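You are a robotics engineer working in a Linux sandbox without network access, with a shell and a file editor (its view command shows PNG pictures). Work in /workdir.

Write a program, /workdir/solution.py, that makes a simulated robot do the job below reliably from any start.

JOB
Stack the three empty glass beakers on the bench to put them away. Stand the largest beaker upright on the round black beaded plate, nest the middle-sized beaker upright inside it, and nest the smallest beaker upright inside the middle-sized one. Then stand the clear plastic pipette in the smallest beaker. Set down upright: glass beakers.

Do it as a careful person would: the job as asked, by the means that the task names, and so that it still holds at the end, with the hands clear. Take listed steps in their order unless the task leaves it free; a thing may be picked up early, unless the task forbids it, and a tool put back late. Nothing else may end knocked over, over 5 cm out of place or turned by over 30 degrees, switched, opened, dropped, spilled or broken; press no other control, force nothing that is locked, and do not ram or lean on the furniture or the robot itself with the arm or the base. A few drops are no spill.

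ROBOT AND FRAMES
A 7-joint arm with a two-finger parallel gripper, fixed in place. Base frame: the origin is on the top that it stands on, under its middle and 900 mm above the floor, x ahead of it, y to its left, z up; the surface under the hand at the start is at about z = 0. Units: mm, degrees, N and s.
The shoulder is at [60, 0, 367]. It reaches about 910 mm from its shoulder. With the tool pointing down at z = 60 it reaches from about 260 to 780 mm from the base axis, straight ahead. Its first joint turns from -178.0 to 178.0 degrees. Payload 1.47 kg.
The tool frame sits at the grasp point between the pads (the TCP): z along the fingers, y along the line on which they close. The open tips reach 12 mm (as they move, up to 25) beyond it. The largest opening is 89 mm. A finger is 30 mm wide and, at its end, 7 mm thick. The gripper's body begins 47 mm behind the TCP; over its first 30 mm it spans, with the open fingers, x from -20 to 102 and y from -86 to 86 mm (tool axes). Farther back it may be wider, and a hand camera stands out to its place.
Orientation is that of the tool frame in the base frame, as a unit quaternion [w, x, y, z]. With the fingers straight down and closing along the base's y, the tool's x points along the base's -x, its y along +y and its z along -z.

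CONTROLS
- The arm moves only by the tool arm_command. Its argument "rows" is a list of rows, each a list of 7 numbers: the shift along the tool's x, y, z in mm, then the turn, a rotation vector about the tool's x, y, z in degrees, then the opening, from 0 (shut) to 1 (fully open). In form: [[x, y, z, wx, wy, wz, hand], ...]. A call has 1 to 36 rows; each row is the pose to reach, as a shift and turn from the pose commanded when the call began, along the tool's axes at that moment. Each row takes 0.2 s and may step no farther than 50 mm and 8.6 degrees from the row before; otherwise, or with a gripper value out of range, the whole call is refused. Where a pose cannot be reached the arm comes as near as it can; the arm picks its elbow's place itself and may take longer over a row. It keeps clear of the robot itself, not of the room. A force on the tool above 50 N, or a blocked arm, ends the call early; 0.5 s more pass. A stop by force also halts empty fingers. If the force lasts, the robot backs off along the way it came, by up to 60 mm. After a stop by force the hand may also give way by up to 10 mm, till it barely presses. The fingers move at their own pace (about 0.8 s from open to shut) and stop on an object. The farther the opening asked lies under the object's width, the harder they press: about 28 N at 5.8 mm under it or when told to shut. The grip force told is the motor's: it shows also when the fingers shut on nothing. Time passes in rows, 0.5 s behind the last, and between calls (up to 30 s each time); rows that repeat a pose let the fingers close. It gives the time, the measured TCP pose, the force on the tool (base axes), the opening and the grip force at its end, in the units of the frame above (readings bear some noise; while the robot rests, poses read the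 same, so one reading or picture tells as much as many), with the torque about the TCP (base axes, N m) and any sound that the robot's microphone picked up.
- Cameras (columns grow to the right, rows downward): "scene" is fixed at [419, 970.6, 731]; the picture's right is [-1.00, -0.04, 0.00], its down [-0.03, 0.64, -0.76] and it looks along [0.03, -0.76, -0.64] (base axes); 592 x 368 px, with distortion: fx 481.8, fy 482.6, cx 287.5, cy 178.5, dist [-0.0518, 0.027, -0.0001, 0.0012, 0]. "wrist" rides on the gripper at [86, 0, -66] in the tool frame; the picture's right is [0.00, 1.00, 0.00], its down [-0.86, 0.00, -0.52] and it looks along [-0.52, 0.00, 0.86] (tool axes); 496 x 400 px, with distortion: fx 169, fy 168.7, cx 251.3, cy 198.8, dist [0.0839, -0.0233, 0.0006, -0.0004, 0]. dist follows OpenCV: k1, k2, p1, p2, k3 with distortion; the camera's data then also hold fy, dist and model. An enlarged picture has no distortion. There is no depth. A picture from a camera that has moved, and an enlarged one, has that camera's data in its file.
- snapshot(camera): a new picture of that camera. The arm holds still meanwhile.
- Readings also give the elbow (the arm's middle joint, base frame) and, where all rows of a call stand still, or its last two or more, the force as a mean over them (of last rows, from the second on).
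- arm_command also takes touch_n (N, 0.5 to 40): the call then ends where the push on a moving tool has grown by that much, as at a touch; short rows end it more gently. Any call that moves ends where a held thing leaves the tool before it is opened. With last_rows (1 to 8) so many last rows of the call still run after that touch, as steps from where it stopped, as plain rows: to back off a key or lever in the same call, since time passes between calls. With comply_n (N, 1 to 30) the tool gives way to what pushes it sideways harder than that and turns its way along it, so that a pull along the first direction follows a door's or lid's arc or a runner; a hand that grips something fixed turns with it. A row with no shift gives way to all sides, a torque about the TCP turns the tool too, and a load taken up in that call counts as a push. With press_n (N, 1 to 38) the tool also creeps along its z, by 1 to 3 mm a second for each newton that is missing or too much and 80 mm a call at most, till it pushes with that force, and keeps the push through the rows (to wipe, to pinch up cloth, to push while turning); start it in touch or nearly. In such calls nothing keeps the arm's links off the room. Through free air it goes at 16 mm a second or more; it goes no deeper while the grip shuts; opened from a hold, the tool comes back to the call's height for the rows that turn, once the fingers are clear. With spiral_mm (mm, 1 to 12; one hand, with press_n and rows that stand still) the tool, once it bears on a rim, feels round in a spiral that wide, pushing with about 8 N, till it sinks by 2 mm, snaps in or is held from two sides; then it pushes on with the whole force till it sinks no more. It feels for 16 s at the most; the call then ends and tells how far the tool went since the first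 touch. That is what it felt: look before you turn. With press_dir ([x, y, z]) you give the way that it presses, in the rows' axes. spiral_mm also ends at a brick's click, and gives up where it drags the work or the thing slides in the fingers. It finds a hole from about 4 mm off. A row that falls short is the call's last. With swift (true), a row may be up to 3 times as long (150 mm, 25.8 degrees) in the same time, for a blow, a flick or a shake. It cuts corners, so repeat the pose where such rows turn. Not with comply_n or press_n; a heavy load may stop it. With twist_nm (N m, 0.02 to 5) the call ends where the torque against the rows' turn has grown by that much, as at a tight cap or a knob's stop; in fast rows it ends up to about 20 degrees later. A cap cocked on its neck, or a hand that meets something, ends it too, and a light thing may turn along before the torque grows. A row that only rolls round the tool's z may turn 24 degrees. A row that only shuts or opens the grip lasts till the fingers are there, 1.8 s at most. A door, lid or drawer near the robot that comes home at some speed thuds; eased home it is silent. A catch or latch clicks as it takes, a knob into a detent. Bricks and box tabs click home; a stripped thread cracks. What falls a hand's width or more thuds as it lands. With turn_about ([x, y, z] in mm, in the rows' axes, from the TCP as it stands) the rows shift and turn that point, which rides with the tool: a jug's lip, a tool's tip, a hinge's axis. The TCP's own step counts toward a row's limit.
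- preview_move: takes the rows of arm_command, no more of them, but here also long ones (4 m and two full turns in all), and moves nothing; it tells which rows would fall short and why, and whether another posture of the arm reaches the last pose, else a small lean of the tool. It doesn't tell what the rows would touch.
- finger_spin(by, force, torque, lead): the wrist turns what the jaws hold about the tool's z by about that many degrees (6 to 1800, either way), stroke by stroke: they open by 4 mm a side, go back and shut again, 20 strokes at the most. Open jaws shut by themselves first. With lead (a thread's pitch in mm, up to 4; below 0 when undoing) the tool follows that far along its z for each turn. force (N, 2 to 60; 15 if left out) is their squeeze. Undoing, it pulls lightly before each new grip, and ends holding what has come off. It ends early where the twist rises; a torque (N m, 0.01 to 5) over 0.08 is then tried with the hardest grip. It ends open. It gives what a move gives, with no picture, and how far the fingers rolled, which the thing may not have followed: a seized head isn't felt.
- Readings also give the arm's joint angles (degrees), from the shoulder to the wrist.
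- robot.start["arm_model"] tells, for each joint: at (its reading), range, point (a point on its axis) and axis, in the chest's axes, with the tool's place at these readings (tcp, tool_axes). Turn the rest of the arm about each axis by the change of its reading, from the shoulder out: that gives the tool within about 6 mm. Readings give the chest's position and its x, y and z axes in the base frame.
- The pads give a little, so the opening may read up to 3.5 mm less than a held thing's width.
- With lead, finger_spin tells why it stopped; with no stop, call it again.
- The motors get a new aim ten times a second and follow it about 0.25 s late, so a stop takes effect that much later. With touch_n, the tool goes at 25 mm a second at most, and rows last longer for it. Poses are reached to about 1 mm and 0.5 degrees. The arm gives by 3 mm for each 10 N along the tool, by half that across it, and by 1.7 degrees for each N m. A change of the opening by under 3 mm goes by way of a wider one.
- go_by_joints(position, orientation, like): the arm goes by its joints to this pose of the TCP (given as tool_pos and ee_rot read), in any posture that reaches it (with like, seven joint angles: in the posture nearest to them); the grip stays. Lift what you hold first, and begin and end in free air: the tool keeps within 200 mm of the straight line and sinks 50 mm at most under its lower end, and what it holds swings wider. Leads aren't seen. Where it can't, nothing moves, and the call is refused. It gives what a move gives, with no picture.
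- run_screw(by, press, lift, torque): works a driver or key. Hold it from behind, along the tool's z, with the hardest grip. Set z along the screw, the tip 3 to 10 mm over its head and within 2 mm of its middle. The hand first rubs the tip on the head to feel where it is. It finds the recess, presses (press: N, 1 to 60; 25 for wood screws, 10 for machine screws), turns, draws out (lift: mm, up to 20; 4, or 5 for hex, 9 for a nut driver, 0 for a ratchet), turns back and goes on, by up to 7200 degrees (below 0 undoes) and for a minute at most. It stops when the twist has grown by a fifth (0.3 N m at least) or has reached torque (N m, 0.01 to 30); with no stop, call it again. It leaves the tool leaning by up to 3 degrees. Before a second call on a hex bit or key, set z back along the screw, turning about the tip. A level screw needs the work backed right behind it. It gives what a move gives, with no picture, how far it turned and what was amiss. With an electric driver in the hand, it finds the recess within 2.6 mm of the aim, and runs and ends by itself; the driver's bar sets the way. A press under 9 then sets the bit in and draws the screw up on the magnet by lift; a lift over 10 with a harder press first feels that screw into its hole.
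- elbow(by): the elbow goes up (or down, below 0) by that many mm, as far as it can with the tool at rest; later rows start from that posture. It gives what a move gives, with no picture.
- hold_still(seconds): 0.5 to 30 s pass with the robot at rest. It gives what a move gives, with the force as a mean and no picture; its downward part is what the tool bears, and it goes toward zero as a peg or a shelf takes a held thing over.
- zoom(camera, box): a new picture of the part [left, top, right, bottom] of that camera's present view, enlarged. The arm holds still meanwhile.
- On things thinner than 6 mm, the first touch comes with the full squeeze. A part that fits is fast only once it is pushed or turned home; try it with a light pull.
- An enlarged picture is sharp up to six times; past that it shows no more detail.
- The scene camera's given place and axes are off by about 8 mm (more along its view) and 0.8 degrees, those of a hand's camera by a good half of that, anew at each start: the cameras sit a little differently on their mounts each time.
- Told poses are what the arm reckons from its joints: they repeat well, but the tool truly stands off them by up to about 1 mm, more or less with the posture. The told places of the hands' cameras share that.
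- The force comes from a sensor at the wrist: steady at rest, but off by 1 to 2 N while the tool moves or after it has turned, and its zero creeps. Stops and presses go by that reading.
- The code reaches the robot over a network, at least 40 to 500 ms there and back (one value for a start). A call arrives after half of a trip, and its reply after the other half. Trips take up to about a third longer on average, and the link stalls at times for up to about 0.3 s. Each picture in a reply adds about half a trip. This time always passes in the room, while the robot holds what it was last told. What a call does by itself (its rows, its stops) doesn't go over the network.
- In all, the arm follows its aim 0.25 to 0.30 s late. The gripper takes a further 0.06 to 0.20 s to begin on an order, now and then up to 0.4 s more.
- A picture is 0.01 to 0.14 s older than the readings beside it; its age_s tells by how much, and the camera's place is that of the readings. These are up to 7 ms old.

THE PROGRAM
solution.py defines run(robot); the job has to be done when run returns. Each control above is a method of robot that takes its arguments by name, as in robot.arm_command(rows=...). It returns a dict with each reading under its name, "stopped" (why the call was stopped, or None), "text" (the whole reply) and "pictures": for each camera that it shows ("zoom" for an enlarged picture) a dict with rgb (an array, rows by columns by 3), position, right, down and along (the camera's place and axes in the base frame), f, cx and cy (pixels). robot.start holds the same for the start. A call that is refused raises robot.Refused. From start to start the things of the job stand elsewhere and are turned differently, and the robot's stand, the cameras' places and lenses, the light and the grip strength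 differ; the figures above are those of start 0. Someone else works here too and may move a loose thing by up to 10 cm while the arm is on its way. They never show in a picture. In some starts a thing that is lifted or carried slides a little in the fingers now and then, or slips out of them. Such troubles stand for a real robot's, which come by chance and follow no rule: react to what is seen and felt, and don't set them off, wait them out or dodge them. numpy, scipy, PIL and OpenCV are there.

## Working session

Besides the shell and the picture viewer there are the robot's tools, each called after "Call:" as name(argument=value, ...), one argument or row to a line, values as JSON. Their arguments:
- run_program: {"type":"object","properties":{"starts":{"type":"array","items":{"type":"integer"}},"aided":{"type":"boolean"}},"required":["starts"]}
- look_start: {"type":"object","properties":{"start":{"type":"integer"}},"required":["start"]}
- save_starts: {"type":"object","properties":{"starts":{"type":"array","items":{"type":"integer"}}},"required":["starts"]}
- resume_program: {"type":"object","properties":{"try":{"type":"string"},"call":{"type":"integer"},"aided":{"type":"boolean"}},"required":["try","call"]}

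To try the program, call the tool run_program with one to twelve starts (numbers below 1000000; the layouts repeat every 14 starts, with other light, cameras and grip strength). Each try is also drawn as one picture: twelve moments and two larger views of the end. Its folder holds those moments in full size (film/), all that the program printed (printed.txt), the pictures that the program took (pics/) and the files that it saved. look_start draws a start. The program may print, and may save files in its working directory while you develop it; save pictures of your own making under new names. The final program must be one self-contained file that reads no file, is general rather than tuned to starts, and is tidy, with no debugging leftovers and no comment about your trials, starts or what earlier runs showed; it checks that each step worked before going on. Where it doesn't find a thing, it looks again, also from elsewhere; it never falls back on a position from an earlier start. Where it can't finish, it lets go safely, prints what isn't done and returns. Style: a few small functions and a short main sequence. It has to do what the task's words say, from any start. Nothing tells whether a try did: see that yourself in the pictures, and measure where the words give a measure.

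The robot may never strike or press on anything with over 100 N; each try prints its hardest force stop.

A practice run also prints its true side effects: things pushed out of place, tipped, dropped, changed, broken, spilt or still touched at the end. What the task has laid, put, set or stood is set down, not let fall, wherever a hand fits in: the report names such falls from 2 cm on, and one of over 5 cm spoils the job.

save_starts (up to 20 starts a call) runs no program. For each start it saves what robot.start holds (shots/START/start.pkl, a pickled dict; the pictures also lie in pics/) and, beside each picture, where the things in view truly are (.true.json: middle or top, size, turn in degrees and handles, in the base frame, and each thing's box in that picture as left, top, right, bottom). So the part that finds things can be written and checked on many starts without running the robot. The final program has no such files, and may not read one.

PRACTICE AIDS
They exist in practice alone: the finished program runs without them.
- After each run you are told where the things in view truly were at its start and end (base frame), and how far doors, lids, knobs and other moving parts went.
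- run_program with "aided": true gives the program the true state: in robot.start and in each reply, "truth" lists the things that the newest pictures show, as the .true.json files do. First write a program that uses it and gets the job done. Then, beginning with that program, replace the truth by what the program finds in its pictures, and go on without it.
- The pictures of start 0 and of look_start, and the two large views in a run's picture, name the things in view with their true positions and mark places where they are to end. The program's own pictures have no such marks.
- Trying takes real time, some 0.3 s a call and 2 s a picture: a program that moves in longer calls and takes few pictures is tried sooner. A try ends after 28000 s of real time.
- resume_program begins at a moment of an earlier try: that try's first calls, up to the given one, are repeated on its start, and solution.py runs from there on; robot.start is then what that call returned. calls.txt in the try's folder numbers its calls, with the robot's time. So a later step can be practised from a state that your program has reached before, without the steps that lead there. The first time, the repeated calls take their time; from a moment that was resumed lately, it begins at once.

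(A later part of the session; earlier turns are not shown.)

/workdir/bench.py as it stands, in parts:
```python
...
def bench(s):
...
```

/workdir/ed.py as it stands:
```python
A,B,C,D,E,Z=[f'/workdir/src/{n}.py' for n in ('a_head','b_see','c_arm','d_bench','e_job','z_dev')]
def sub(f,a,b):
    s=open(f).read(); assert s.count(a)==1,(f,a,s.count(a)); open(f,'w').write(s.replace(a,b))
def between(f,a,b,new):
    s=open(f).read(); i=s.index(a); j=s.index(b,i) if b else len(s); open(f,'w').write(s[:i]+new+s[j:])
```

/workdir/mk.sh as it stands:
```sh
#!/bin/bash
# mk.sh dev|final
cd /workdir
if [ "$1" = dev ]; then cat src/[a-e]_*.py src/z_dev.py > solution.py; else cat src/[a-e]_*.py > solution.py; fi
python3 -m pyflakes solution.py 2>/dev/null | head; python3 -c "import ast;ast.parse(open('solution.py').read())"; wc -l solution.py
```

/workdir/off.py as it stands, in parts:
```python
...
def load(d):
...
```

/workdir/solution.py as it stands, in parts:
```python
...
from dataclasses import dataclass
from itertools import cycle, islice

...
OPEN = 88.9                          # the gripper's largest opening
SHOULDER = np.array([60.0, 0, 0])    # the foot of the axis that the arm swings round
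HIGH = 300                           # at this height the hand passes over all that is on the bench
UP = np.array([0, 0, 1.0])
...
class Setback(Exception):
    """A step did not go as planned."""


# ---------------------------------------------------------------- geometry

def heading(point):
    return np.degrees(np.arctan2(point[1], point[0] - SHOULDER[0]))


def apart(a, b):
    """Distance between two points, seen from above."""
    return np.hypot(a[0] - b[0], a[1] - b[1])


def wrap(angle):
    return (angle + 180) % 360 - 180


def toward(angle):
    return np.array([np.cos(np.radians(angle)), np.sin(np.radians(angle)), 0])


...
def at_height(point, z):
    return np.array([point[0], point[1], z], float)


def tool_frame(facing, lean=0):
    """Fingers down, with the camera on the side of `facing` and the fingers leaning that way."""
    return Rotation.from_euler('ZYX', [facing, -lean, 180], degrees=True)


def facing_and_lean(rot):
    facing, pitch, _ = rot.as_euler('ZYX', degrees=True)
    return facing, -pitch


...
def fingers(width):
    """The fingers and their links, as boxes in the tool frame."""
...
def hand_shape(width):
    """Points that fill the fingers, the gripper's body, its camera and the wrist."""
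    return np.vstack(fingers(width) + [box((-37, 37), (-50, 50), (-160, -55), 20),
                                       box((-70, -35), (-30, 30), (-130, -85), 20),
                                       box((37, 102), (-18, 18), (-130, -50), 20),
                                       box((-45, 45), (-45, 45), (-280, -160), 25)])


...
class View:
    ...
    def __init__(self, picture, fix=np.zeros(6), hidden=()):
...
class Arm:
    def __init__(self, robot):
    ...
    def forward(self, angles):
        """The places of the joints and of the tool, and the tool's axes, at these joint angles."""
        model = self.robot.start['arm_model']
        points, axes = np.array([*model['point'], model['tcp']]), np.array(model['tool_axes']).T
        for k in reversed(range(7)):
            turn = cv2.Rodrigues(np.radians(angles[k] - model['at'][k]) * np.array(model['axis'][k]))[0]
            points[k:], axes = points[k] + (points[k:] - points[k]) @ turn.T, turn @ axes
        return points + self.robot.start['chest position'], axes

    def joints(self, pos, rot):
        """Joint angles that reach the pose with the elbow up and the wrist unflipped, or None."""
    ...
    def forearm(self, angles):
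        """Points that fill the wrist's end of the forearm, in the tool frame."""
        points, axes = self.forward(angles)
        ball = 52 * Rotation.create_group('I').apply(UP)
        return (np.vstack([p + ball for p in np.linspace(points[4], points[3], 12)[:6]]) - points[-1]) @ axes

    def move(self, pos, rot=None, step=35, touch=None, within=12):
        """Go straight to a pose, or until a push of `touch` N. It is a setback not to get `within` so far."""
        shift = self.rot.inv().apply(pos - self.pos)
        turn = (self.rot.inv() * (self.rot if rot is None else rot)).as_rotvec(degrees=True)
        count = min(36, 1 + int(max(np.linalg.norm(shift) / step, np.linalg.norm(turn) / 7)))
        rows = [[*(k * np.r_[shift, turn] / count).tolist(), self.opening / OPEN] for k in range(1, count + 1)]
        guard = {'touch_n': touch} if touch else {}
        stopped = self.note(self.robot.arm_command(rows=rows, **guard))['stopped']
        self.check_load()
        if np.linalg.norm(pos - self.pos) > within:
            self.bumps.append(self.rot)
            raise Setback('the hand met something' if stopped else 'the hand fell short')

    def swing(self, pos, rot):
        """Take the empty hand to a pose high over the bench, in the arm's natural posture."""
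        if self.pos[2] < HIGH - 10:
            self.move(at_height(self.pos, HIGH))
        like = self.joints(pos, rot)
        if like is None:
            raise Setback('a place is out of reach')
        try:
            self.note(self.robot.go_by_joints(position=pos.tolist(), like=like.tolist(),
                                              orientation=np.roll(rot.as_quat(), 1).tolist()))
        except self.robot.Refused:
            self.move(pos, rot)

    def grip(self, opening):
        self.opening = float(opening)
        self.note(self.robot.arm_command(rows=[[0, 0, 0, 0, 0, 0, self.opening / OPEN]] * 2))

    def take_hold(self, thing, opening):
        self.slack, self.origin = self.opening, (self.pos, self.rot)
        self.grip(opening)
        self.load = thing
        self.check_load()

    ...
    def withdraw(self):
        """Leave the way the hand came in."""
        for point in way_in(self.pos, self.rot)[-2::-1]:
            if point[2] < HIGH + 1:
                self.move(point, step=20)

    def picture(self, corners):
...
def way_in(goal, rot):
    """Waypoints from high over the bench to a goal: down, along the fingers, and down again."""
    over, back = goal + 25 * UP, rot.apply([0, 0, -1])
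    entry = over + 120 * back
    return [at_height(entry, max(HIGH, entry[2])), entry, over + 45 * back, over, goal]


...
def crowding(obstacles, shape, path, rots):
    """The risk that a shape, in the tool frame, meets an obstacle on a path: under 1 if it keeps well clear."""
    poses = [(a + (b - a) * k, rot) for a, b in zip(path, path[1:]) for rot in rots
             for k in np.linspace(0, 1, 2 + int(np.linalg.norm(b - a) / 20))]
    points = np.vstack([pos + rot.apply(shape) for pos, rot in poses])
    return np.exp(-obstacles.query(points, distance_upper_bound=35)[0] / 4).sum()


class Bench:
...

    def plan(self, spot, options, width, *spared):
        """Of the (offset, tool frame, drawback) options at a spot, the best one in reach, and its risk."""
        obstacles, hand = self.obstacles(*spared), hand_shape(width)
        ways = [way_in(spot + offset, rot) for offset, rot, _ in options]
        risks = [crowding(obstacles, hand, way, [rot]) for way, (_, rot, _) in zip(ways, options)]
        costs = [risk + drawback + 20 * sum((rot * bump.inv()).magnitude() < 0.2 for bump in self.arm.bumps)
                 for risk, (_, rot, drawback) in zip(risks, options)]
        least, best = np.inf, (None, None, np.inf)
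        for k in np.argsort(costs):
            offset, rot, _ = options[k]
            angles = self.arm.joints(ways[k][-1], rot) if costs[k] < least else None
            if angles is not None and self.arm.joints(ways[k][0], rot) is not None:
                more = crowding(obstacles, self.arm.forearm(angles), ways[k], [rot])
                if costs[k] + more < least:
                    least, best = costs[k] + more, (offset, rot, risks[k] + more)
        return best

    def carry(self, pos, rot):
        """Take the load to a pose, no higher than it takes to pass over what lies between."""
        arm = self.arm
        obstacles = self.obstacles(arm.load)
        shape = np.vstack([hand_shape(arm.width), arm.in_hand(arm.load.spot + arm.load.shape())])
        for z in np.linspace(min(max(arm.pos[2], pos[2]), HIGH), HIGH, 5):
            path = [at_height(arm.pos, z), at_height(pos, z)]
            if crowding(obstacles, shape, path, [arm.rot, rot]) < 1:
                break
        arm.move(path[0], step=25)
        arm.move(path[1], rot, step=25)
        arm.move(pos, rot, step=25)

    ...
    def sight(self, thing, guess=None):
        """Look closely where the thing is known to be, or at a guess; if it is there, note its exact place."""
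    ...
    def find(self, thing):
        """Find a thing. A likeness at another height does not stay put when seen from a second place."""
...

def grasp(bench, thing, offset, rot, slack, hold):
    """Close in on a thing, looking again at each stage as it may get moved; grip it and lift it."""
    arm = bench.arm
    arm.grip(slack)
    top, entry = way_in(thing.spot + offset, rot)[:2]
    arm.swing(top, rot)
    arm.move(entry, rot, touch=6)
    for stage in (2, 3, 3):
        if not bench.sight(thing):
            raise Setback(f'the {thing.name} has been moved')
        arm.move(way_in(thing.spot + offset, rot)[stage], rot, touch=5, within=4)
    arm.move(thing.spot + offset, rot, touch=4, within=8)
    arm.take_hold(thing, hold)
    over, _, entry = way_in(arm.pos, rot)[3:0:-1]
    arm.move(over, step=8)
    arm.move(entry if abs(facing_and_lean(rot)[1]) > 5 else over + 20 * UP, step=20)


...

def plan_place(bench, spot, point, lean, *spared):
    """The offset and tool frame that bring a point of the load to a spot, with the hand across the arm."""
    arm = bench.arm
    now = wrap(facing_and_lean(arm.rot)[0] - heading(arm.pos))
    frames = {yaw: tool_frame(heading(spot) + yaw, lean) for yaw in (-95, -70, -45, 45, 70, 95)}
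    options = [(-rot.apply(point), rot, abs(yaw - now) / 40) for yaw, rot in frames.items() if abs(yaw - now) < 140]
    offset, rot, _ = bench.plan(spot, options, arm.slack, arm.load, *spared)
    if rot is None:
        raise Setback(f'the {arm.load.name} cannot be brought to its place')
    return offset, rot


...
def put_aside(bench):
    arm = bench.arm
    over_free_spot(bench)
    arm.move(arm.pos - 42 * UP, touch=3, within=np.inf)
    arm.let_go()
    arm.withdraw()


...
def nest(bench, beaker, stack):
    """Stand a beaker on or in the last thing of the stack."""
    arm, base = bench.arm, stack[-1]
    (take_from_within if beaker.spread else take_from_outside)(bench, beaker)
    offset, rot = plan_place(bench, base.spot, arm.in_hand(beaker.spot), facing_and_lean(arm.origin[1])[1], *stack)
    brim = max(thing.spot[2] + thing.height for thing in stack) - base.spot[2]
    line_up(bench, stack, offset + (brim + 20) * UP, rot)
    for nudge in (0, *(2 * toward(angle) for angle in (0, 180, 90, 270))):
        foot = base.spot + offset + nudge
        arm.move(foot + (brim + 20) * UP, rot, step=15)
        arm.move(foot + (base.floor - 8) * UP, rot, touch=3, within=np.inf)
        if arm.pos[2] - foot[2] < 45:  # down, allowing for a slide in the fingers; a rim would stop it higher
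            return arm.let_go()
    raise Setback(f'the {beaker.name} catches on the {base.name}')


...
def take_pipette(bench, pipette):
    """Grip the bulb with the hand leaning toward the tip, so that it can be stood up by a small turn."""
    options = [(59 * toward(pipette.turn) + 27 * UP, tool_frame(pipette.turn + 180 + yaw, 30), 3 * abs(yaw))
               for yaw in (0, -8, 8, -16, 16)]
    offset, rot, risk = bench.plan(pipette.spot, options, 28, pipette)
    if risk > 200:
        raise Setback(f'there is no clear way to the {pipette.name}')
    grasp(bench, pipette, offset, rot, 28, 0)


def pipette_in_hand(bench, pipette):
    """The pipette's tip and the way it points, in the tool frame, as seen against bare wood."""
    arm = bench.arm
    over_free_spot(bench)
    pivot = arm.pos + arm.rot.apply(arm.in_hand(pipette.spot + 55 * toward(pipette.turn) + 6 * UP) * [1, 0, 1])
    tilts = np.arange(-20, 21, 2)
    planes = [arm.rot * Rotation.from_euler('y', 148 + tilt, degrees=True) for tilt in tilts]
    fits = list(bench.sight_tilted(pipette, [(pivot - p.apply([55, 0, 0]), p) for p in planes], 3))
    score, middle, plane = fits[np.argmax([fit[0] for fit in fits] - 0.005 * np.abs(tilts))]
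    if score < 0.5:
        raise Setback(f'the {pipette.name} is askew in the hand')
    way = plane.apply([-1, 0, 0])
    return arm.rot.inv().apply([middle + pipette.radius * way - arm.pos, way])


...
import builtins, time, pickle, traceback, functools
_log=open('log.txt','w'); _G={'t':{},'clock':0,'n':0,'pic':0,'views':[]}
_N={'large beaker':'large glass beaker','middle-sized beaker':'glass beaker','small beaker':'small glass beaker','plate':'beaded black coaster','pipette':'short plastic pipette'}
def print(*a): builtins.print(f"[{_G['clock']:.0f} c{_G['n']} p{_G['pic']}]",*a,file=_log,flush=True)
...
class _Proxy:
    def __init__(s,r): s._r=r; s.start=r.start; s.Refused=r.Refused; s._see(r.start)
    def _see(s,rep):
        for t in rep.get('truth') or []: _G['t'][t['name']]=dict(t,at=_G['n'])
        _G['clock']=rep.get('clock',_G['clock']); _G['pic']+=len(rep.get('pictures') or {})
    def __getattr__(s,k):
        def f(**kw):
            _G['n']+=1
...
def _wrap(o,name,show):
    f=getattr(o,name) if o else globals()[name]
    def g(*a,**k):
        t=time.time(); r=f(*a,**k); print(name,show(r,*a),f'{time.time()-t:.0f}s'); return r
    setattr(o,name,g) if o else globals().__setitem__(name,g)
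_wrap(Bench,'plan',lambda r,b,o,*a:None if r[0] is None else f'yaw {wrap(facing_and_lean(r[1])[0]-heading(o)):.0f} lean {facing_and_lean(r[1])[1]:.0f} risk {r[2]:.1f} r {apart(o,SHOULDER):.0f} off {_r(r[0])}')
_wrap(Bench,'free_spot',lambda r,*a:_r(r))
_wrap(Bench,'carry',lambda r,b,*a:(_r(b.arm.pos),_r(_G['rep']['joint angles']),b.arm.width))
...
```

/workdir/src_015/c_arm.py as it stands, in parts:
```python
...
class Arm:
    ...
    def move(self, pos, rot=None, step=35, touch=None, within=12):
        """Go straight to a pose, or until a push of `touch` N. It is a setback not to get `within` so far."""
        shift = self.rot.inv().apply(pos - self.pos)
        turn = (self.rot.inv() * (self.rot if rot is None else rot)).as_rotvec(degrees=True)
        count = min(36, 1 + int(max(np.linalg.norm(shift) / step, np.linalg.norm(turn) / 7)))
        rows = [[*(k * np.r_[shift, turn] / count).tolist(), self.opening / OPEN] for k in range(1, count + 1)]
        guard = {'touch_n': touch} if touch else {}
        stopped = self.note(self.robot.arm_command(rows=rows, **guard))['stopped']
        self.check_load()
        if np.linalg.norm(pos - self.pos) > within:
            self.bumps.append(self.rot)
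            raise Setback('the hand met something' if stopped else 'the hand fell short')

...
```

```bash
cd /workdir && cp -r src src_017 && cat > e4.py <<'EOF'
from ed import *
sub(A,'''    """A step did not go as planned."""
''','''    """A step did not go as planned."""


class NoWay(Setback):
    """None of the ways to a thing is in reach and clear."""
''')
between(E,'def grasp(','def plan_place','''def grasp(bench, thing, options, slack, hold, tolerable):
    """Close in on a thing the best way, looking again at each stage as it may get moved; grip it and lift it."""
    arm = bench.arm
    offset, rot, risk = bench.plan(thing.spot, options, max(slack, hold), thing)
    if risk > tolerable:
        raise NoWay(f'there is no clear way to the {thing.name}')
    arm.grip(slack)
    top, entry = way_in(thing.spot + offset, rot)[:2]
    arm.swing(top, rot)
    arm.move(entry, rot, touch=6)
    for stage in (2, 3, 3):
        if not bench.sight(thing):
            raise Setback(f'the {thing.name} has been moved')
        arm.move(way_in(thing.spot + offset, rot)[stage], rot, touch=5, within=4)
    arm.move(thing.spot + offset, rot, touch=4, within=8)
    arm.take_hold(thing, hold)
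    over, _, entry = way_in(arm.pos, rot)[3:0:-1]
    arm.move(over, step=8)
    arm.move(entry if abs(facing_and_lean(rot)[1]) > 5 else over + 20 * UP, step=20)


def take_from_outside(bench, beaker, tolerable, stretch=False):
    """To stretch, the hand leans far over and, if need be, grips with the very ends of the fingers."""
    postures = [(lean, 0) for lean in (0, 15, 25, 35)]
    if stretch:
        postures += [(65, 0), *product((45, 55), range(0, 31, 6))]
    out = heading(beaker.spot)
    options = [((beaker.height - 18) * UP - short * toward(out + yaw), tool_frame(out + yaw, lean),
                abs(yaw) / 40 + lean / 20 + 2 * short) for yaw in range(-80, 81, 10) for lean, short in postures]
    grasp(bench, beaker, options, min(OPEN, 2 * beaker.radius + 20), 2 * beaker.radius - 16, tolerable)


def take_from_within(bench, beaker, tolerable):
    options = [((beaker.height + 2) * UP, tool_frame(heading(beaker.spot) + yaw), abs(yaw) / 50)
               for yaw in range(-100, 101, 25)]
    grasp(bench, beaker, options, 0, beaker.spread, tolerable)
    beaker.spot = at_height(bench.arm.origin[0], 0)  # the fingers have centred it


def take_beaker(bench, beaker):
    """A beaker that cannot be gripped well where it stands is first put in a better place."""
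    take = take_from_within if beaker.spread else take_from_outside
    try:
        take(bench, beaker, 8)
    except NoWay:
        take_from_outside(bench, beaker, 100, stretch=True)
        put_aside(bench)
        bench.find(beaker)
        take(bench, beaker, 100)


''')
sub(E,"    (take_from_within if beaker.spread else take_from_outside)(bench, beaker)\n","    take_beaker(bench, beaker)\n")
between(E,"    offset, rot, risk = bench.plan(pipette.spot","\n\ndef pipette_in_hand","    grasp(bench, pipette, options, 28, 0, 200)\n")
sub(A,"from itertools import cycle, islice","from itertools import cycle, islice, product")
sub(Z,"    def __init__(s,r): s._r=r; s.start=r.start; s.Refused=r.Refused; s._see(r.start)","""    def __init__(s,r):
        s._r=r; s.start=r.start; s.Refused=r.Refused
        if 'arm_model' not in r.start or 'wrist' not in (r.start.get('pictures') or {}):
            s.start=dict(r.hold_still(seconds=0.5)); s.start['pictures']={c:r.snapshot(camera=c)['pictures'][c] for c in ('scene','wrist')}
            s.start['arm_model']=r.start.get('arm_model') or _MODEL
        s._see(s.start)""")
import pickle,numpy as np
m=pickle.load(open('shots/12/start.pkl','rb'))['arm_model']
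sub(Z,"_log=open(","_MODEL="+repr({k:np.array(v).tolist() for k,v in m.items()})+"\n_log=open(")
EOF
python3 e4.py && ./mk.sh dev && grep -c . solution.py
```

```text
944 solution.py
785
```

Call:
resume_program(
  try="017_start68",
  call=100,
  aided=true,
)

```text
start 68: the program ran to its end; ended at 603 s after 288 calls; force stops 0; side effects: none; picture: runs/018_start68/film.png
truly, at the start (base frame, mm): large glass beaker middle [756.0, 374.0, 48.0], turned 141.0 degrees; beaded black coaster middle [403.0, 374.0, 11.0], turned 84.0 degrees; glass beaker middle [598.0, 447.0, 37.0], turned 126.0 degrees; small glass beaker middle [549.0, 275.0, 30.0], turned 70.0 degrees; short plastic pipette middle [348.0, 123.0, 5.0], turned 132.0 degrees; dropper cap middle [446.0, -148.0, 85.0], turned -135.0 degrees; dropper cap middle [385.0, -208.0, 85.0], turned -128.0 degrees; stirrer speed dial middle [436.0, 48.0, 57.0], turned to 0.0 degrees (shut 0.0, open 270.0); dropper bottle middle [446.0, -148.0, 64.0], turned -135.0 degrees; unlabelled perfume bottle middle [361.0, -78.0, 36.0], turned -140.0 degrees; perfume bottle cap middle [240.0, -71.0, 73.0], turned -130.0 degrees; magnetic stirrer middle [509.0, 28.0, 25.0], turned -135.0 degrees; dropper bottle middle [385.0, -208.0, 64.0], turned -128.0 degrees; dropper cap middle [325.0, -269.0, 85.0], turned -121.0 degrees; atomiser button middle [170.0, -141.0, 108.0], slid to -0.0 (shut 0.0, open 5.0); unlabelled perfume bottle middle [240.0, -71.0, 36.0], turned -130.0 degrees
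truly, at the end (base frame, mm): large glass beaker middle [403.0, 373.0, 55.0], turned -117.0 degrees; beaded black coaster middle [403.0, 374.0, 11.0], turned 84.0 degrees; glass beaker middle [402.0, 370.0, 48.0], turned 88.0 degrees; small glass beaker middle [402.0, 371.0, 46.0], turned 42.0 degrees; short plastic pipette middle [391.0, 389.0, 89.0], turned -124.0 degrees; magnetic stir bar middle [487.0, 218.0, 4.0], turned -25.0 degrees; stirrer speed dial middle [436.0, 48.0, 57.0], turned to 0.0 degrees (shut 0.0, open 270.0); scale tare button middle [629.0, 199.0, 19.0], slid to -0.0 (shut 0.0, open 2.0); magnetic stirrer middle [509.0, 28.0, 25.0], turned -135.0 degrees
truly, parts that move: stirrer speed dial turns from 0 (shut) to 270 (open) degrees: 0 at the start, 0 to 0 on the way, 0 at the end; atomiser button slides from 0 (shut) to 5 (open) mm: -0 at the start, -0 to -0 on the way, -0 at the end; alcohol pump slides from 0 (shut) to 13 (open) mm: -0 at the start, -0 to -0 on the way, -0 at the end; scale tare button slides from 0 (shut) to 2 (open) mm: -0 at the start, -0 to -0 on the way, -0 at the end
```

```bash
cd /workdir; grep -E "large|plan|take_hold|let_go|Setback|free_spot|carry" runs/018_start68/log.txt | sed 's/stopped in row/row/; s/; the commanded pose now lies on the//; s/arm_command //; s/  */ /g' | cut -c1-135 | head -30
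```

```text
[206 c75 p44] coarse large 0.27 [811.5, 449.2, 94.0] 135 truth [813, 449, 48] tilt 0 yaw 133.0 cam 412
[206 c75 p44] coarse large 0.13 [757.0, -63.6, 94.0] 90 cam 412
[248 c85 p47] fine large 0.56 [811.2, 449.8, 94.0] 135 truth [813, 449, 48] tilt 0 yaw 133.0 cam 400
[252 c88 p48] fine+ large 0.84 [811.5, 449.5, 94.0] 135 truth [813, 449, 48] tilt 0 yaw 133.0 cam 400
[252 c88 p48] plan None 6s
[252 c88 p48] plan yaw 0 lean 55 risk 0.0 r 876 off [-15, -9, 77] 14s
[282 c93 p49] fine+ large 0.61 [810.3, 450.1, 94.0] 135 truth [813, 449, 48] tilt 0 yaw 133.0 cam 279
[288 c96 p50] fine+ large 0.64 [810.0, 450.4, 94.0] 120 truth [813, 449, 48] tilt 0 yaw 133.0 cam 236
[293 c99 p51] fine+ large 0.60 [810.3, 450.7, 94.0] 120 truth [813, 449, 48] tilt 0 yaw 133.0 cam 211
[298 c102 p51] take_hold ([795.5, 441.0, 77.0], 69.6, [31, 94, 0, 31, 4, -1, -3]) 2s
[302 c104 p51] free_spot [290, 250, 0] 0s
[302 c104 p51] plan yaw 45 lean 55 risk 0.0 r 340 off [1, -18, 77] 0s
[309 c107 p51] carry ([292, 232, 107], [-11, 44, 6, 153, -85, -50, -22], 68.8) 9s
[313 c109 p51] let_go ([291.4, 233.1, 79.8], 88.8) 3s
[326 c116 p52] fine+ large 0.73 [293.0, 246.2, 94.0] -163 truth [292, 246, 48] tilt 0 yaw -163.0 cam 366
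[329 c119 p53] fine+ large 0.97 [292.7, 246.5, 94.0] -163 truth [292, 246, 48] tilt 0 yaw -163.0 cam 366
[329 c119 p53] plan yaw 0 lean -0 risk 0.0 r 339 off [0, 0, 77] 1s
[340 c124 p54] fine+ large 0.70 [292.1, 245.6, 94.0] -163 truth [292, 246, 48] tilt 0 yaw -163.0 cam 288
[347 c127 p55] fine+ large 0.67 [291.8, 245.9, 94.0] -163 truth [292, 246, 48] tilt 0 yaw -163.0 cam 214
[352 c130 p56] fine+ large 0.46 [291.8, 245.9, 94.0] -163 truth [292, 246, 48] tilt 0 yaw -163.0 cam 167
[357 c133 p56] take_hold ([291.6, 246.2, 77.0], 71.2, [44, 12, 2, 155, -3, 13, 2]) 3s
[360 c135 p56] plan yaw 45 lean 0 risk 0.0 r 506 off [0, 0, 77] 0s
[365 c138 p56] carry ([403, 373, 164], [43, 20, 4, 120, -2, 40, -44], 71.2) 9s
[366 c140 p57] held large [0, 0, 0] tilt 0 w 71.2
[369 c143 p58] held large [1, 0, 0] tilt 1 w 71.2
[374 c146 p58] let_go ([402.5, 372.1, 83.8], 88.8) 2s
[384 c155 p60] fine large 0.55 [402.9, 372.7, 101.0] -120 truth [403, 373, 55] tilt 0 yaw -117.0 cam 366
[391 c161 p62] plan yaw 0 lean -0 risk 0.0 r 698 off [0, 0, 75] 0s
[417 c175 p65] take_hold ([597.2, 447.4, 75.2], 18.4, [40, 67, 0, 54, 0, 59, 0]) 2s
[420 c177 p65] plan yaw -45 lean -0 risk 0.0 r 506 off [0, 0, 75] 0s
```

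```bash
cd /workdir && ./mk.sh dev && python3 - <<'EOF'
s=open('solution.py').read()
a="        postures += [(65, 0), *product((45, 55), range(0, 31, 6))]\n"; assert a in s
s=s.replace(a,"        postures = [(55, 30)]\n")
a="        take(bench, beaker, 8)\n"; assert a in s
s=s.replace(a,"        take(bench, beaker, -1 if apart(beaker.spot,SHOULDER)>650 else 8)\n")
open('solution.py','w').write(s)
EOF
```

```text
944 solution.py
```

Call:
run_program(
  starts=[86,91],
  aided=true,
)

```text
start 86: the program ran to its end; ended at 167 s after 123 calls; force stops 0; side effects: none; picture: runs/019_start86/film.png
truly, at the start (base frame, mm): large glass beaker middle [879.0, 72.0, 48.0], turned 32.0 degrees; beaded black coaster middle [410.0, 55.0, 11.0], turned 26.0 degrees; glass beaker middle [826.0, -194.0, 37.0], turned 80.0 degrees; small glass beaker middle [754.0, -70.0, 30.0], turned -19.0 degrees; short plastic pipette middle [233.0, -110.0, 5.0], turned 87.0 degrees; magnetic stir bar middle [398.0, -141.0, 4.0], turned -70.0 degrees
truly, at the end (base frame, mm): large glass beaker middle [538.0, -43.0, 48.0], turned -72.0 degrees; beaded black coaster middle [410.0, 55.0, 11.0], turned 26.0 degrees; glass beaker middle [826.0, -194.0, 37.0], turned 80.0 degrees; small glass beaker middle [754.0, -70.0, 30.0], turned -19.0 degrees; short plastic pipette middle [233.0, -110.0, 5.0], turned 87.0 degrees; magnetic stir bar middle [398.0, -141.0, 4.0], turned -70.0 degrees; scale tare button middle [485.0, -254.0, 19.0], slid to -0.0 (shut 0.0, open 2.0); stirring rod middle [800.0, -115.0, 3.0], turned 0.0 degrees
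truly, parts that move: alcohol pump slides from 0 (shut) to 13 (open) mm: -0 at the start, -0 to -0 on the way, -0 at the end; scale tare button slides from 0 (shut) to 2 (open) mm: -0 at the start, -0 to -0 on the way, -0 at the end; stirrer speed dial turns from 0 (shut) to 270 (open) degrees: 0 at the start, 0 to 0 on the way, 0 at the end

start 91: the program ran to its end; ended at 552 s after 347 calls; force stops 0; side effects: none; picture: runs/019_start91/film.png
truly, at the start (base frame, mm): large glass beaker middle [808.0, -257.0, 48.0], turned -34.0 degrees; beaded black coaster middle [426.0, -9.0, 11.0], turned -56.0 degrees; glass beaker middle [529.0, -188.0, 37.0], turned 17.0 degrees; small glass beaker middle [883.0, -68.0, 30.0], turned -159.0 degrees; short plastic pipette middle [283.0, -160.0, 5.0], turned 87.0 degrees; magnetic stir bar middle [448.0, -191.0, 4.0], turned -70.0 degrees
truly, at the end (base frame, mm): large glass beaker middle [427.0, -11.0, 55.0], turned -136.0 degrees; beaded black coaster middle [426.0, -9.0, 11.0], turned -56.0 degrees; glass beaker middle [428.0, -11.0, 48.0], turned 82.0 degrees; small glass beaker middle [428.0, -12.0, 46.0], turned 155.0 degrees; short plastic pipette middle [433.0, 10.0, 89.0], turned 158.0 degrees; magnetic stir bar middle [448.0, -191.0, 4.0], turned -70.0 degrees; stirrer speed dial middle [292.0, -274.0, 57.0], turned to 0.0 degrees (shut 0.0, open 270.0); scale tare button middle [535.0, -304.0, 19.0], slid to -0.0 (shut 0.0, open 2.0); magnetic stirrer middle [330.0, -340.0, 25.0], turned 180.0 degrees; scale middle [590.0, -390.0, 9.0], turned 180.0 degrees
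truly, parts that move: alcohol pump slides from 0 (shut) to 13 (open) mm: -0 at the start, -0 to -0 on the way, -0 at the end; scale tare button slides from 0 (shut) to 2 (open) mm: -0 at the start, -0 to -0 on the way, -0 at the end; stirrer speed dial turns from 0 (shut) to 270 (open) degrees: 0 at the start, 0 to 0 on the way, 0 at the end
```

```bash
cd /workdir && tail -32 runs/019_start86/log.txt | sed 's/stopped in row/row/; s/; the commanded pose now lies on the//; s/arm_command //; s/  */ /g' | cut -c1-150; echo; grep -E "plan|take_hold|let_go|Setback" runs/019_start91/log.txt | cut -c1-110 | head -24
```

```text
[61 c75 p44] coarse large 0.27 [878.2, 71.0, 94.0] 45 truth [879, 72, 48] tilt 0 yaw 32.0 cam 403
[61 c75 p44] coarse large 0.15 [827.7, 270.0, 94.0] -135 cam 403
[61 c75 p44] coarse middl 0.33 [825.7, -195.3, 72.0] 90 truth [826, -194, 37] tilt 0 yaw 80.0 cam 403
[61 c75 p44] coarse middl 0.19 [880.2, -341.8, 72.0] -135 cam 403
[61 c75 p44] coarse small 0.28 [753.5, -70.6, 59.0] 0 truth [754, -70, 30] tilt 0 yaw -19.0 cam 403
[61 c75 p44] coarse small 0.15 [149.6, 69.0, 59.0] 135 cam 403
[61 c75 p44] coarse pipet 0.61 [233.7, -109.2, 5.0] -3 truth [233, -110, 5] tilt 88 yaw 87.0 cam 403
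[61 c75 p44] coarse pipet 0.39 [180.3, -107.2, 5.0] -3 cam 403
[61 c75 p44] survey 8447 139s
[96 c79 p45] fine plate 0.82 [409.6, 54.9, 11.0] 0 truth [410, 55, 11] tilt 0 yaw 26.0 cam 361
[99 c82 p46] fine+ plate 1.06 [409.6, 54.9, 11.0] 0 truth [410, 55, 11] tilt 0 yaw 26.0 cam 361
[104 c85 p47] fine large 0.65 [878.5, 71.0, 94.0] 30 truth [879, 72, 48] tilt 0 yaw 32.0 cam 392
[108 c88 p48] fine+ large 0.96 [878.5, 71.0, 94.0] 30 truth [879, 72, 48] tilt 0 yaw 32.0 cam 392
[108 c88 p48] plan yaw -20 lean 35 risk 0.3 r 822 off [0, 0, 77] 1s
[108 c88 p48] plan yaw 0 lean 55 risk 0.0 r 822 off [-30, -3, 77] 0s
[120 c93 p49] fine+ large 0.87 [878.8, 71.3, 94.0] 30 truth [879, 72, 48] tilt 0 yaw 32.0 cam 269
[126 c96 p50] fine+ large 0.80 [878.8, 71.3, 94.0] 30 truth [879, 72, 48] tilt 0 yaw 32.0 cam 226
[131 c99 p51] fine+ large 0.87 [878.8, 71.3, 94.0] 30 truth [879, 72, 48] tilt 0 yaw 32.0 cam 200
[137 c102 p51] take_hold ([848.9, 68.7, 76.9], 67.2, [4, 73, 2, 74, 1, -22, -3]) 2s
[141 c104 p51] free_spot [538, -43, 0] 0s
[141 c104 p51] plan yaw -95 lean 55 risk 0.4 r 480 off [5, 29, 77] 0s
[148 c107 p51] carry ([543, -14, 106], [22, 82, -6, 48, 141, -86, -45], 67.2) 10s
[150 c108 p51] stop row 2: touch [] [543.6, -13.8, 77.1] [0.8, 0.2, 0.5] w 67.2
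[152 c109 p51] let_go ([543.7, -13.8, 77.2], 88.7) 2s
[155 c112 p51] Setback: the hand fell short.
[158 c114 p51] Setback: the hand fell short.
[160 c116 p51] Setback: the hand fell short.
[162 c118 p51] Setback: the hand fell short.
[164 c120 p51] Setback: the hand fell short.
[166 c122 p51] Setback: the hand fell short.
[167 c123 p51] Stopped: the large beaker could not be put in its place. Not in place: large beaker, middle-sized beaker, small beaker, pipette
[167 c123 p51] END real 270

[110 c88 p48] plan yaw 0 lean 25 risk 0.3 r 791 off [0, 0, 77] 1s
[110 c88 p48] plan yaw 0 lean 55 risk 0.0 r 791 off [-28, 10, 77] 0s
[141 c102 p51] take_hold ([779.8, -246.7, 77.3], 68.8, [-20, 68, 1, 85, 0, -28, -1]) 2s
[146 c105 p51] let_go ([692.2, -216.9, 166.9], 88.8) 2s
[146 c105 p51] Setback: the large beaker is not in the hand.
[162 c119 p55] plan yaw 0 lean 15 risk 0.0 r 719 off [0, 0, 77] 1s
[162 c119 p55] plan yaw 0 lean 55 risk 0.0 r 719 off [-29, 9, 77] 0s
[192 c133 p58] take_hold ([716.1, -211.5, 77.1], 68.8, [-18, 60, 1, 105, 0, -40, -1]) 2s
[195 c135 p58] plan yaw -70 lean 55 risk 0.0 r 520 off [-7, 29, 77] 0s
[204 c140 p58] let_go ([568.8, -37.9, 77.3], 88.8) 2s
[219 c150 p60] plan yaw 0 lean -0 risk 0.0 r 520 off [0, 0, 77] 1s
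[245 c164 p63] take_hold ([573.4, -66.2, 76.5], 71.2, [-7, 33, 0, 117, 0, 30, 0]) 2s
[247 c166 p63] plan yaw -45 lean -0 risk 0.2 r 367 off [0, -1, 76] 0s
[262 c177 p65] let_go ([425.8, -9.6, 83.6], 88.8) 3s
[282 c192 p69] plan yaw 0 lean -0 risk 0.0 r 506 off [0, 0, 75] 0s
[308 c206 p72] take_hold ([528.0, -186.4, 75.0], 17.6, [-22, 32, 1, 120, -1, 28, 1]) 2s
[310 c208 p72] plan yaw 45 lean -0 risk 19.0 r 368 off [0, 0, 74] 0s
[330 c219 p74] let_go ([426.0, -10.8, 85.4], 0.0) 2s
[349 c234 p78] plan None 1s
[349 c234 p78] plan yaw 0 lean 55 risk 0.0 r 826 off [-30, 2, 42] 1s
[378 c248 p81] take_hold ([854.1, -64.8, 42.2], 43.2, [-5, 80, 0, 66, 1, -22, -1]) 1s
[382 c250 p81] plan yaw -95 lean 55 risk 0.0 r 520 off [7, 29, 42] 0s
[392 c255 p81] let_go ([582.7, -37.9, 45.4], 66.4) 2s
[406 c265 p83] plan yaw 0 lean -0 risk 0.0 r 521 off [0, 0, 62] 0s
```

```bash
cd /workdir && cat src/[a-e]_*.py > solution.py && cat >> solution.py <<'EOF'

def run(robot):
    r=robot.hold_still(seconds=0.5)
    pos=np.array(r['tool_pos']); rot=Rotation.from_quat(np.roll(r['ee_rot'],-1))
    W=way_in(pos,rot)[-2::-1]
    rows=[[*rot.inv().apply(w-pos).tolist(),0,0,0,1] for w in W]
    p=robot.preview_move(rows=rows); print({k:v for k,v in p.items() if k!='pictures'})
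    p=robot.preview_move(rows=rows[:1]); print({k:v for k,v in p.items() if k!='pictures'})
    for w in W:
        s=rot.inv().apply(w-pos); n=1+int(np.linalg.norm(s)/20)
        r=robot.arm_command(rows=[[*(s*k/n).tolist(),0,0,0,1] for k in range(1,n+1)])
        pos=np.array(r['tool_pos']); rot=Rotation.from_quat(np.roll(r['ee_rot'],-1))
        print(np.round(w),pos,np.round(facing_and_lean(rot)),r['joint angles'],r['stopped'],r['text'][:200].split('\n')[0])
EOF
```

```text
(no output)
```

Call:
resume_program(
  try="019_start86",
  call=109,
)

```text
start 86: the program ran to its end; ended at 158 s after 7 calls; force stops 0; side effects: none; picture: runs/020_start86/film.png
truly, at the start (base frame, mm): large glass beaker middle [879.0, 72.0, 48.0], turned 32.0 degrees; beaded black coaster middle [410.0, 55.0, 11.0], turned 26.0 degrees; glass beaker middle [826.0, -194.0, 37.0], turned 80.0 degrees; small glass beaker middle [754.0, -70.0, 30.0], turned -19.0 degrees; short plastic pipette middle [233.0, -110.0, 5.0], turned 87.0 degrees; magnetic stir bar middle [398.0, -141.0, 4.0], turned -70.0 degrees
truly, at the end (base frame, mm): large glass beaker middle [538.0, -43.0, 48.0], turned -72.0 degrees; beaded black coaster middle [410.0, 55.0, 11.0], turned 26.0 degrees; glass beaker middle [826.0, -194.0, 37.0], turned 80.0 degrees; small glass beaker middle [754.0, -70.0, 30.0], turned -19.0 degrees; short plastic pipette middle [233.0, -110.0, 5.0], turned 87.0 degrees; magnetic stir bar middle [398.0, -141.0, 4.0], turned -70.0 degrees; scale tare button middle [485.0, -254.0, 19.0], slid to -0.0 (shut 0.0, open 2.0); stirring rod middle [800.0, -115.0, 3.0], turned 0.0 degrees; scale middle [540.0, -340.0, 9.0], turned 180.0 degrees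; stirrer speed dial middle [242.0, -224.0, 57.0], turned to 0.0 degrees (shut 0.0, open 270.0); alcohol pump middle [780.0, -338.0, 199.0], slid to -0.0 (shut 0.0, open 13.0)
truly, parts that move: alcohol pump slides from 0 (shut) to 13 (open) mm: -0 at the start, -0 to -0 on the way, -0 at the end; scale tare button slides from 0 (shut) to 2 (open) mm: -0 at the start, -0 to -0 on the way, -0 at the end; stirrer speed dial turns from 0 (shut) to 270 (open) degrees: 0 at the start, 0 to 0 on the way, 0 at the end
{'stopped': None, 'text': 'would fall short: row 3, 4 (row 3: joint 6 at its end (1 is at the shoulder); short by 74.0 mm and 0.0 degrees; another posture of the arm reaches the last pose)', 'would fall short': 'row 3, 4 (row 3: joint 6 at its end (1 is at the shoulder); short by 74.0 mm and 0.0 degrees; another posture of the arm reaches the last pose)'}
{'stopped': None, 'text': 'every row is in reach', 'every row is in reach': ''}
[543. -14. 102.] [543.4 -13.4 101.9] [-99.  55.] [21.8, 82.3, -5.0, 46.8, 139.6, -85.9, -44.2] None clock: 154.2
[550.  22. 128.] [548.8  21.7 127.8] [-100.   55.] [24.2, 90.0, -10.4, 26.9, 145.6, -95.8, -52.0] None clock: 155.6
[561.  83. 171.] [549.1  23.5 129.5] [-100.   55.] [24.4, 89.7, -10.5, 27.2, 145.8, -95.8, -51.9] None clock: 156.5
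[561.  83. 300.] [549.5  37.7 172.5] [-99.  55.] [31.9, 86.2, -39.8, 30.9, 172.5, -94.8, -62.0] None clock: 157.9
```

```bash
cd /workdir && cat > e5.py <<'EOF'
from ed import *
between(C,"    def move(self","        guard = {",'''    def way_to(self, pos, rot):
        """The shift and the turn that lead to a pose, in the tool's axes."""
        return np.r_[self.rot.inv().apply(pos - self.pos), (self.rot.inv() * rot).as_rotvec(degrees=True)]

    def can_follow(self, path, rot):
        """Whether straight moves along a path work out from the posture that the arm is in."""
        rows = [[*self.way_to(pos, rot).tolist(), self.opening / OPEN] for pos in path]
        return 'would fall short' not in self.robot.preview_move(rows=rows)['text']

    def move(self, pos, rot=None, step=35, touch=None, within=12):
        """Go straight to a pose, or until a push of `touch` N. It is a setback not to get `within` so far."""
        way = self.way_to(pos, self.rot if rot is None else rot)
        count = min(36, 1 + int(max(np.linalg.norm(way[:3]) / step, np.linalg.norm(way[3:]) / 7)))
        rows = [[*(k * way / count).tolist(), self.opening / OPEN] for k in range(1, count + 1)]
''')
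sub(C,"            self.move(at_height(self.pos, HIGH))\n","            self.move(at_height(self.pos, HIGH), within=130)\n")
sub(C,'''        """Leave the way the hand came in."""
        for point in way_in(self.pos, self.rot)[-2::-1]:
            if point[2] < HIGH + 1:
                self.move(point, step=20)
''','''        """Leave the way the hand came in, as far as the joints allow."""
        for point in way_in(self.pos, self.rot)[-2::-1]:
            if point[2] < HIGH + 1:
                self.move(point, step=20, within=np.inf)
''')
between(D,"    def plan(self","    def carry",'''    def plan(self, spot, options, width, *spared):
        """Of the (offset, tool frame, drawback) options at a spot, the best one in reach, and its risk."""
        arm, obstacles, hand = self.arm, self.obstacles(*spared), hand_shape(width)
        ways = [way_in(spot + offset, rot) for offset, rot, _ in options]
        risks = [crowding(obstacles, hand, way, [rot]) for way, (_, rot, _) in zip(ways, options)]
        costs = [risk + drawback + 20 * sum((rot * bump.inv()).magnitude() < 0.2 for bump in arm.bumps)
                 for risk, (_, rot, drawback) in zip(risks, options)]
        least, best = np.inf, (None, None, np.inf)
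        for k in np.argsort(costs):
            (offset, rot, _), way = options[k], ways[k]
            angles = arm.joints(way[-1], rot) if costs[k] < least else None
            if angles is None or arm.joints(way[0], rot) is None:
                continue
            more = crowding(obstacles, arm.forearm(angles), way, [rot])
            if arm.load and not arm.can_follow([at_height(way[-1], max(arm.pos[2], way[-2][2])), *way[::-1]], rot):
                more += 25
            if costs[k] + more < least:
                least, best = costs[k] + more, (offset, rot, risks[k] + more)
        return best

''')
sub(Z,"_wrap(Bench,'free_spot'","_wrap(Arm,'can_follow',lambda r,a,p,rot:(r,round(wrap(facing_and_lean(rot)[0]-heading(p[0])))))\n_wrap(Bench,'free_spot'")
EOF
python3 e5.py && ./mk.sh dev && cat > force.py <<'EOF'
s=open('solution.py').read()
a="        postures += [(65, 0), *product((45, 55), range(0, 31, 6))]\n"; assert a in s
s=s.replace(a,"        postures = [(55, 30)]\n")
a="        take(bench, beaker, 8)\n"; assert a in s
s=s.replace(a,"        take(bench, beaker, -1 if apart(beaker.spot,SHOULDER)>650 else 8)\n")
open('solution.py','w').write(s)
EOF
python3 force.py
```

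```text
956 solution.py
```

Call:
run_program(
  starts=[86,87,95],
  aided=true,
)

```text
start 86: the program ran to its end; ended at 559 s after 359 calls; force stops 0; side effects: none; picture: runs/021_start86/film.png
truly, at the start (base frame, mm): large glass beaker middle [879.0, 72.0, 48.0], turned 32.0 degrees; beaded black coaster middle [410.0, 55.0, 11.0], turned 26.0 degrees; glass beaker middle [826.0, -194.0, 37.0], turned 80.0 degrees; small glass beaker middle [754.0, -70.0, 30.0], turned -19.0 degrees; short plastic pipette middle [233.0, -110.0, 5.0], turned 87.0 degrees; magnetic stir bar middle [398.0, -141.0, 4.0], turned -70.0 degrees
truly, at the end (base frame, mm): large glass beaker middle [410.0, 55.0, 55.0], turned -103.0 degrees; beaded black coaster middle [410.0, 55.0, 11.0], turned 26.0 degrees; glass beaker middle [408.0, 55.0, 48.0], turned -37.0 degrees; small glass beaker middle [408.0, 55.0, 45.0], turned -121.0 degrees; short plastic pipette middle [403.0, 75.0, 88.0], turned 124.0 degrees; magnetic stir bar middle [398.0, -141.0, 4.0], turned -70.0 degrees; scale tare button middle [485.0, -254.0, 19.0], slid to -0.0 (shut 0.0, open 2.0); stirrer speed dial middle [242.0, -224.0, 57.0], turned to 0.0 degrees (shut 0.0, open 270.0); magnetic stirrer middle [280.0, -290.0, 25.0], turned 180.0 degrees; scale middle [540.0, -340.0, 9.0], turned 180.0 degrees
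truly, parts that move: alcohol pump slides from 0 (shut) to 13 (open) mm: -0 at the start, -0 to -0 on the way, -0 at the end; scale tare button slides from 0 (shut) to 2 (open) mm: -0 at the start, -0 to -0 on the way, -0 at the end; stirrer speed dial turns from 0 (shut) to 270 (open) degrees: 0 at the start, 0 to 0 on the way, 0 at the end

start 87: the program ran to its end; ended at 485 s after 323 calls; force stops 0; side effects: none; picture: runs/021_start87/film.png
truly, at the start (base frame, mm): large glass beaker middle [743.0, 359.0, 48.0], turned 127.0 degrees; beaded black coaster middle [194.0, 171.0, 11.0], turned -40.0 degrees; glass beaker middle [643.0, 574.0, 37.0], turned 22.0 degrees; small glass beaker middle [497.0, 408.0, 30.0], turned 110.0 degrees; short plastic pipette middle [313.0, 87.0, 5.0], turned 132.0 degrees
truly, at the end (base frame, mm): large glass beaker middle [194.0, 172.0, 55.0], turned -155.0 degrees; beaded black coaster middle [194.0, 171.0, 11.0], turned -40.0 degrees; glass beaker middle [193.0, 171.0, 48.0], turned -137.0 degrees; small glass beaker middle [193.0, 171.0, 45.0], turned -148.0 degrees; short plastic pipette middle [176.0, 184.0, 88.0], turned -159.0 degrees; stirrer speed dial middle [400.0, 13.0, 57.0], turned to 0.0 degrees (shut 0.0, open 270.0); perfume bottle cap middle [205.0, -106.0, 73.0], turned -130.0 degrees; magnetic stir bar middle [452.0, 183.0, 4.0], turned -25.0 degrees; unlabelled perfume bottle middle [205.0, -106.0, 36.0], turned -130.0 degrees; magnetic stirrer middle [474.0, -7.0, 25.0], turned -135.0 degrees; unlabelled perfume bottle middle [325.0, -113.0, 36.0], turned -140.0 degrees; atomiser button middle [134.0, -177.0, 108.0], slid to -0.0 (shut 0.0, open 5.0); dropper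 cap middle [410.0, -184.0, 85.0], turned -135.0 degrees; dropper bottle middle [410.0, -184.0, 64.0], turned -135.0 degrees; dropper cap middle [350.0, -244.0, 85.0], turned -128.0 degrees; perfume atomiser middle [134.0, -177.0, 49.0], turned -135.0 degrees
truly, parts that move: alcohol pump slides from 0 (shut) to 13 (open) mm: -0 at the start, -0 to -0 on the way, -0 at the end; scale tare button slides from 0 (shut) to 2 (open) mm: -0 at the start, -0 to -0 on the way, -0 at the end; stirrer speed dial turns from 0 (shut) to 270 (open) degrees: 0 at the start, 0 to 0 on the way, 0 at the end; atomiser button slides from 0 (shut) to 5 (open) mm: -0 at the start, -0 to -0 on the way, -0 at the end

start 95: the program ran to its end; ended at 537 s after 325 calls; force stops 0; side effects: none; picture: runs/021_start95/film.png
truly, at the start (base frame, mm): large glass beaker middle [773.0, -14.0, 48.0], turned 160.0 degrees; beaded black coaster middle [432.0, -75.0, 11.0], turned 83.0 degrees; glass beaker middle [818.0, -273.0, 37.0], turned -43.0 degrees; small glass beaker middle [574.0, 60.0, 30.0], turned -16.0 degrees; magnetic stir bar middle [348.0, -191.0, 4.0], turned -70.0 degrees
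truly, at the end (base frame, mm): large glass beaker middle [431.0, -75.0, 55.0], turned 57.0 degrees; beaded black coaster middle [432.0, -75.0, 11.0], turned 83.0 degrees; glass beaker middle [430.0, -75.0, 48.0], turned -84.0 degrees; small glass beaker middle [430.0, -75.0, 45.0], turned -78.0 degrees; short plastic pipette middle [435.0, -55.0, 88.0], turned 132.0 degrees; magnetic stir bar middle [348.0, -191.0, 4.0], turned -70.0 degrees; scale tare button middle [435.0, -304.0, 19.0], slid to -0.0 (shut 0.0, open 2.0); stirrer speed dial middle [192.0, -274.0, 57.0], turned to 0.0 degrees (shut 0.0, open 270.0); scale middle [490.0, -390.0, 9.0], turned 180.0 degrees; magnetic stirrer middle [230.0, -340.0, 25.0], turned 180.0 degrees; alcohol pump middle [730.0, -388.0, 199.0], slid to -0.0 (shut 0.0, open 13.0); stirring rod middle [750.0, -165.0, 3.0], turned 0.0 degrees
truly, parts that move: alcohol pump slides from 0 (shut) to 13 (open) mm: -0 at the start, -0 to -0 on the way, -0 at the end; scale tare button slides from 0 (shut) to 2 (open) mm: -0 at the start, -0 to -0 on the way, -0 at the end; stirrer speed dial turns from 0 (shut) to 270 (open) degrees: 0 at the start, 0 to 0 on the way, 0 at the end
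```

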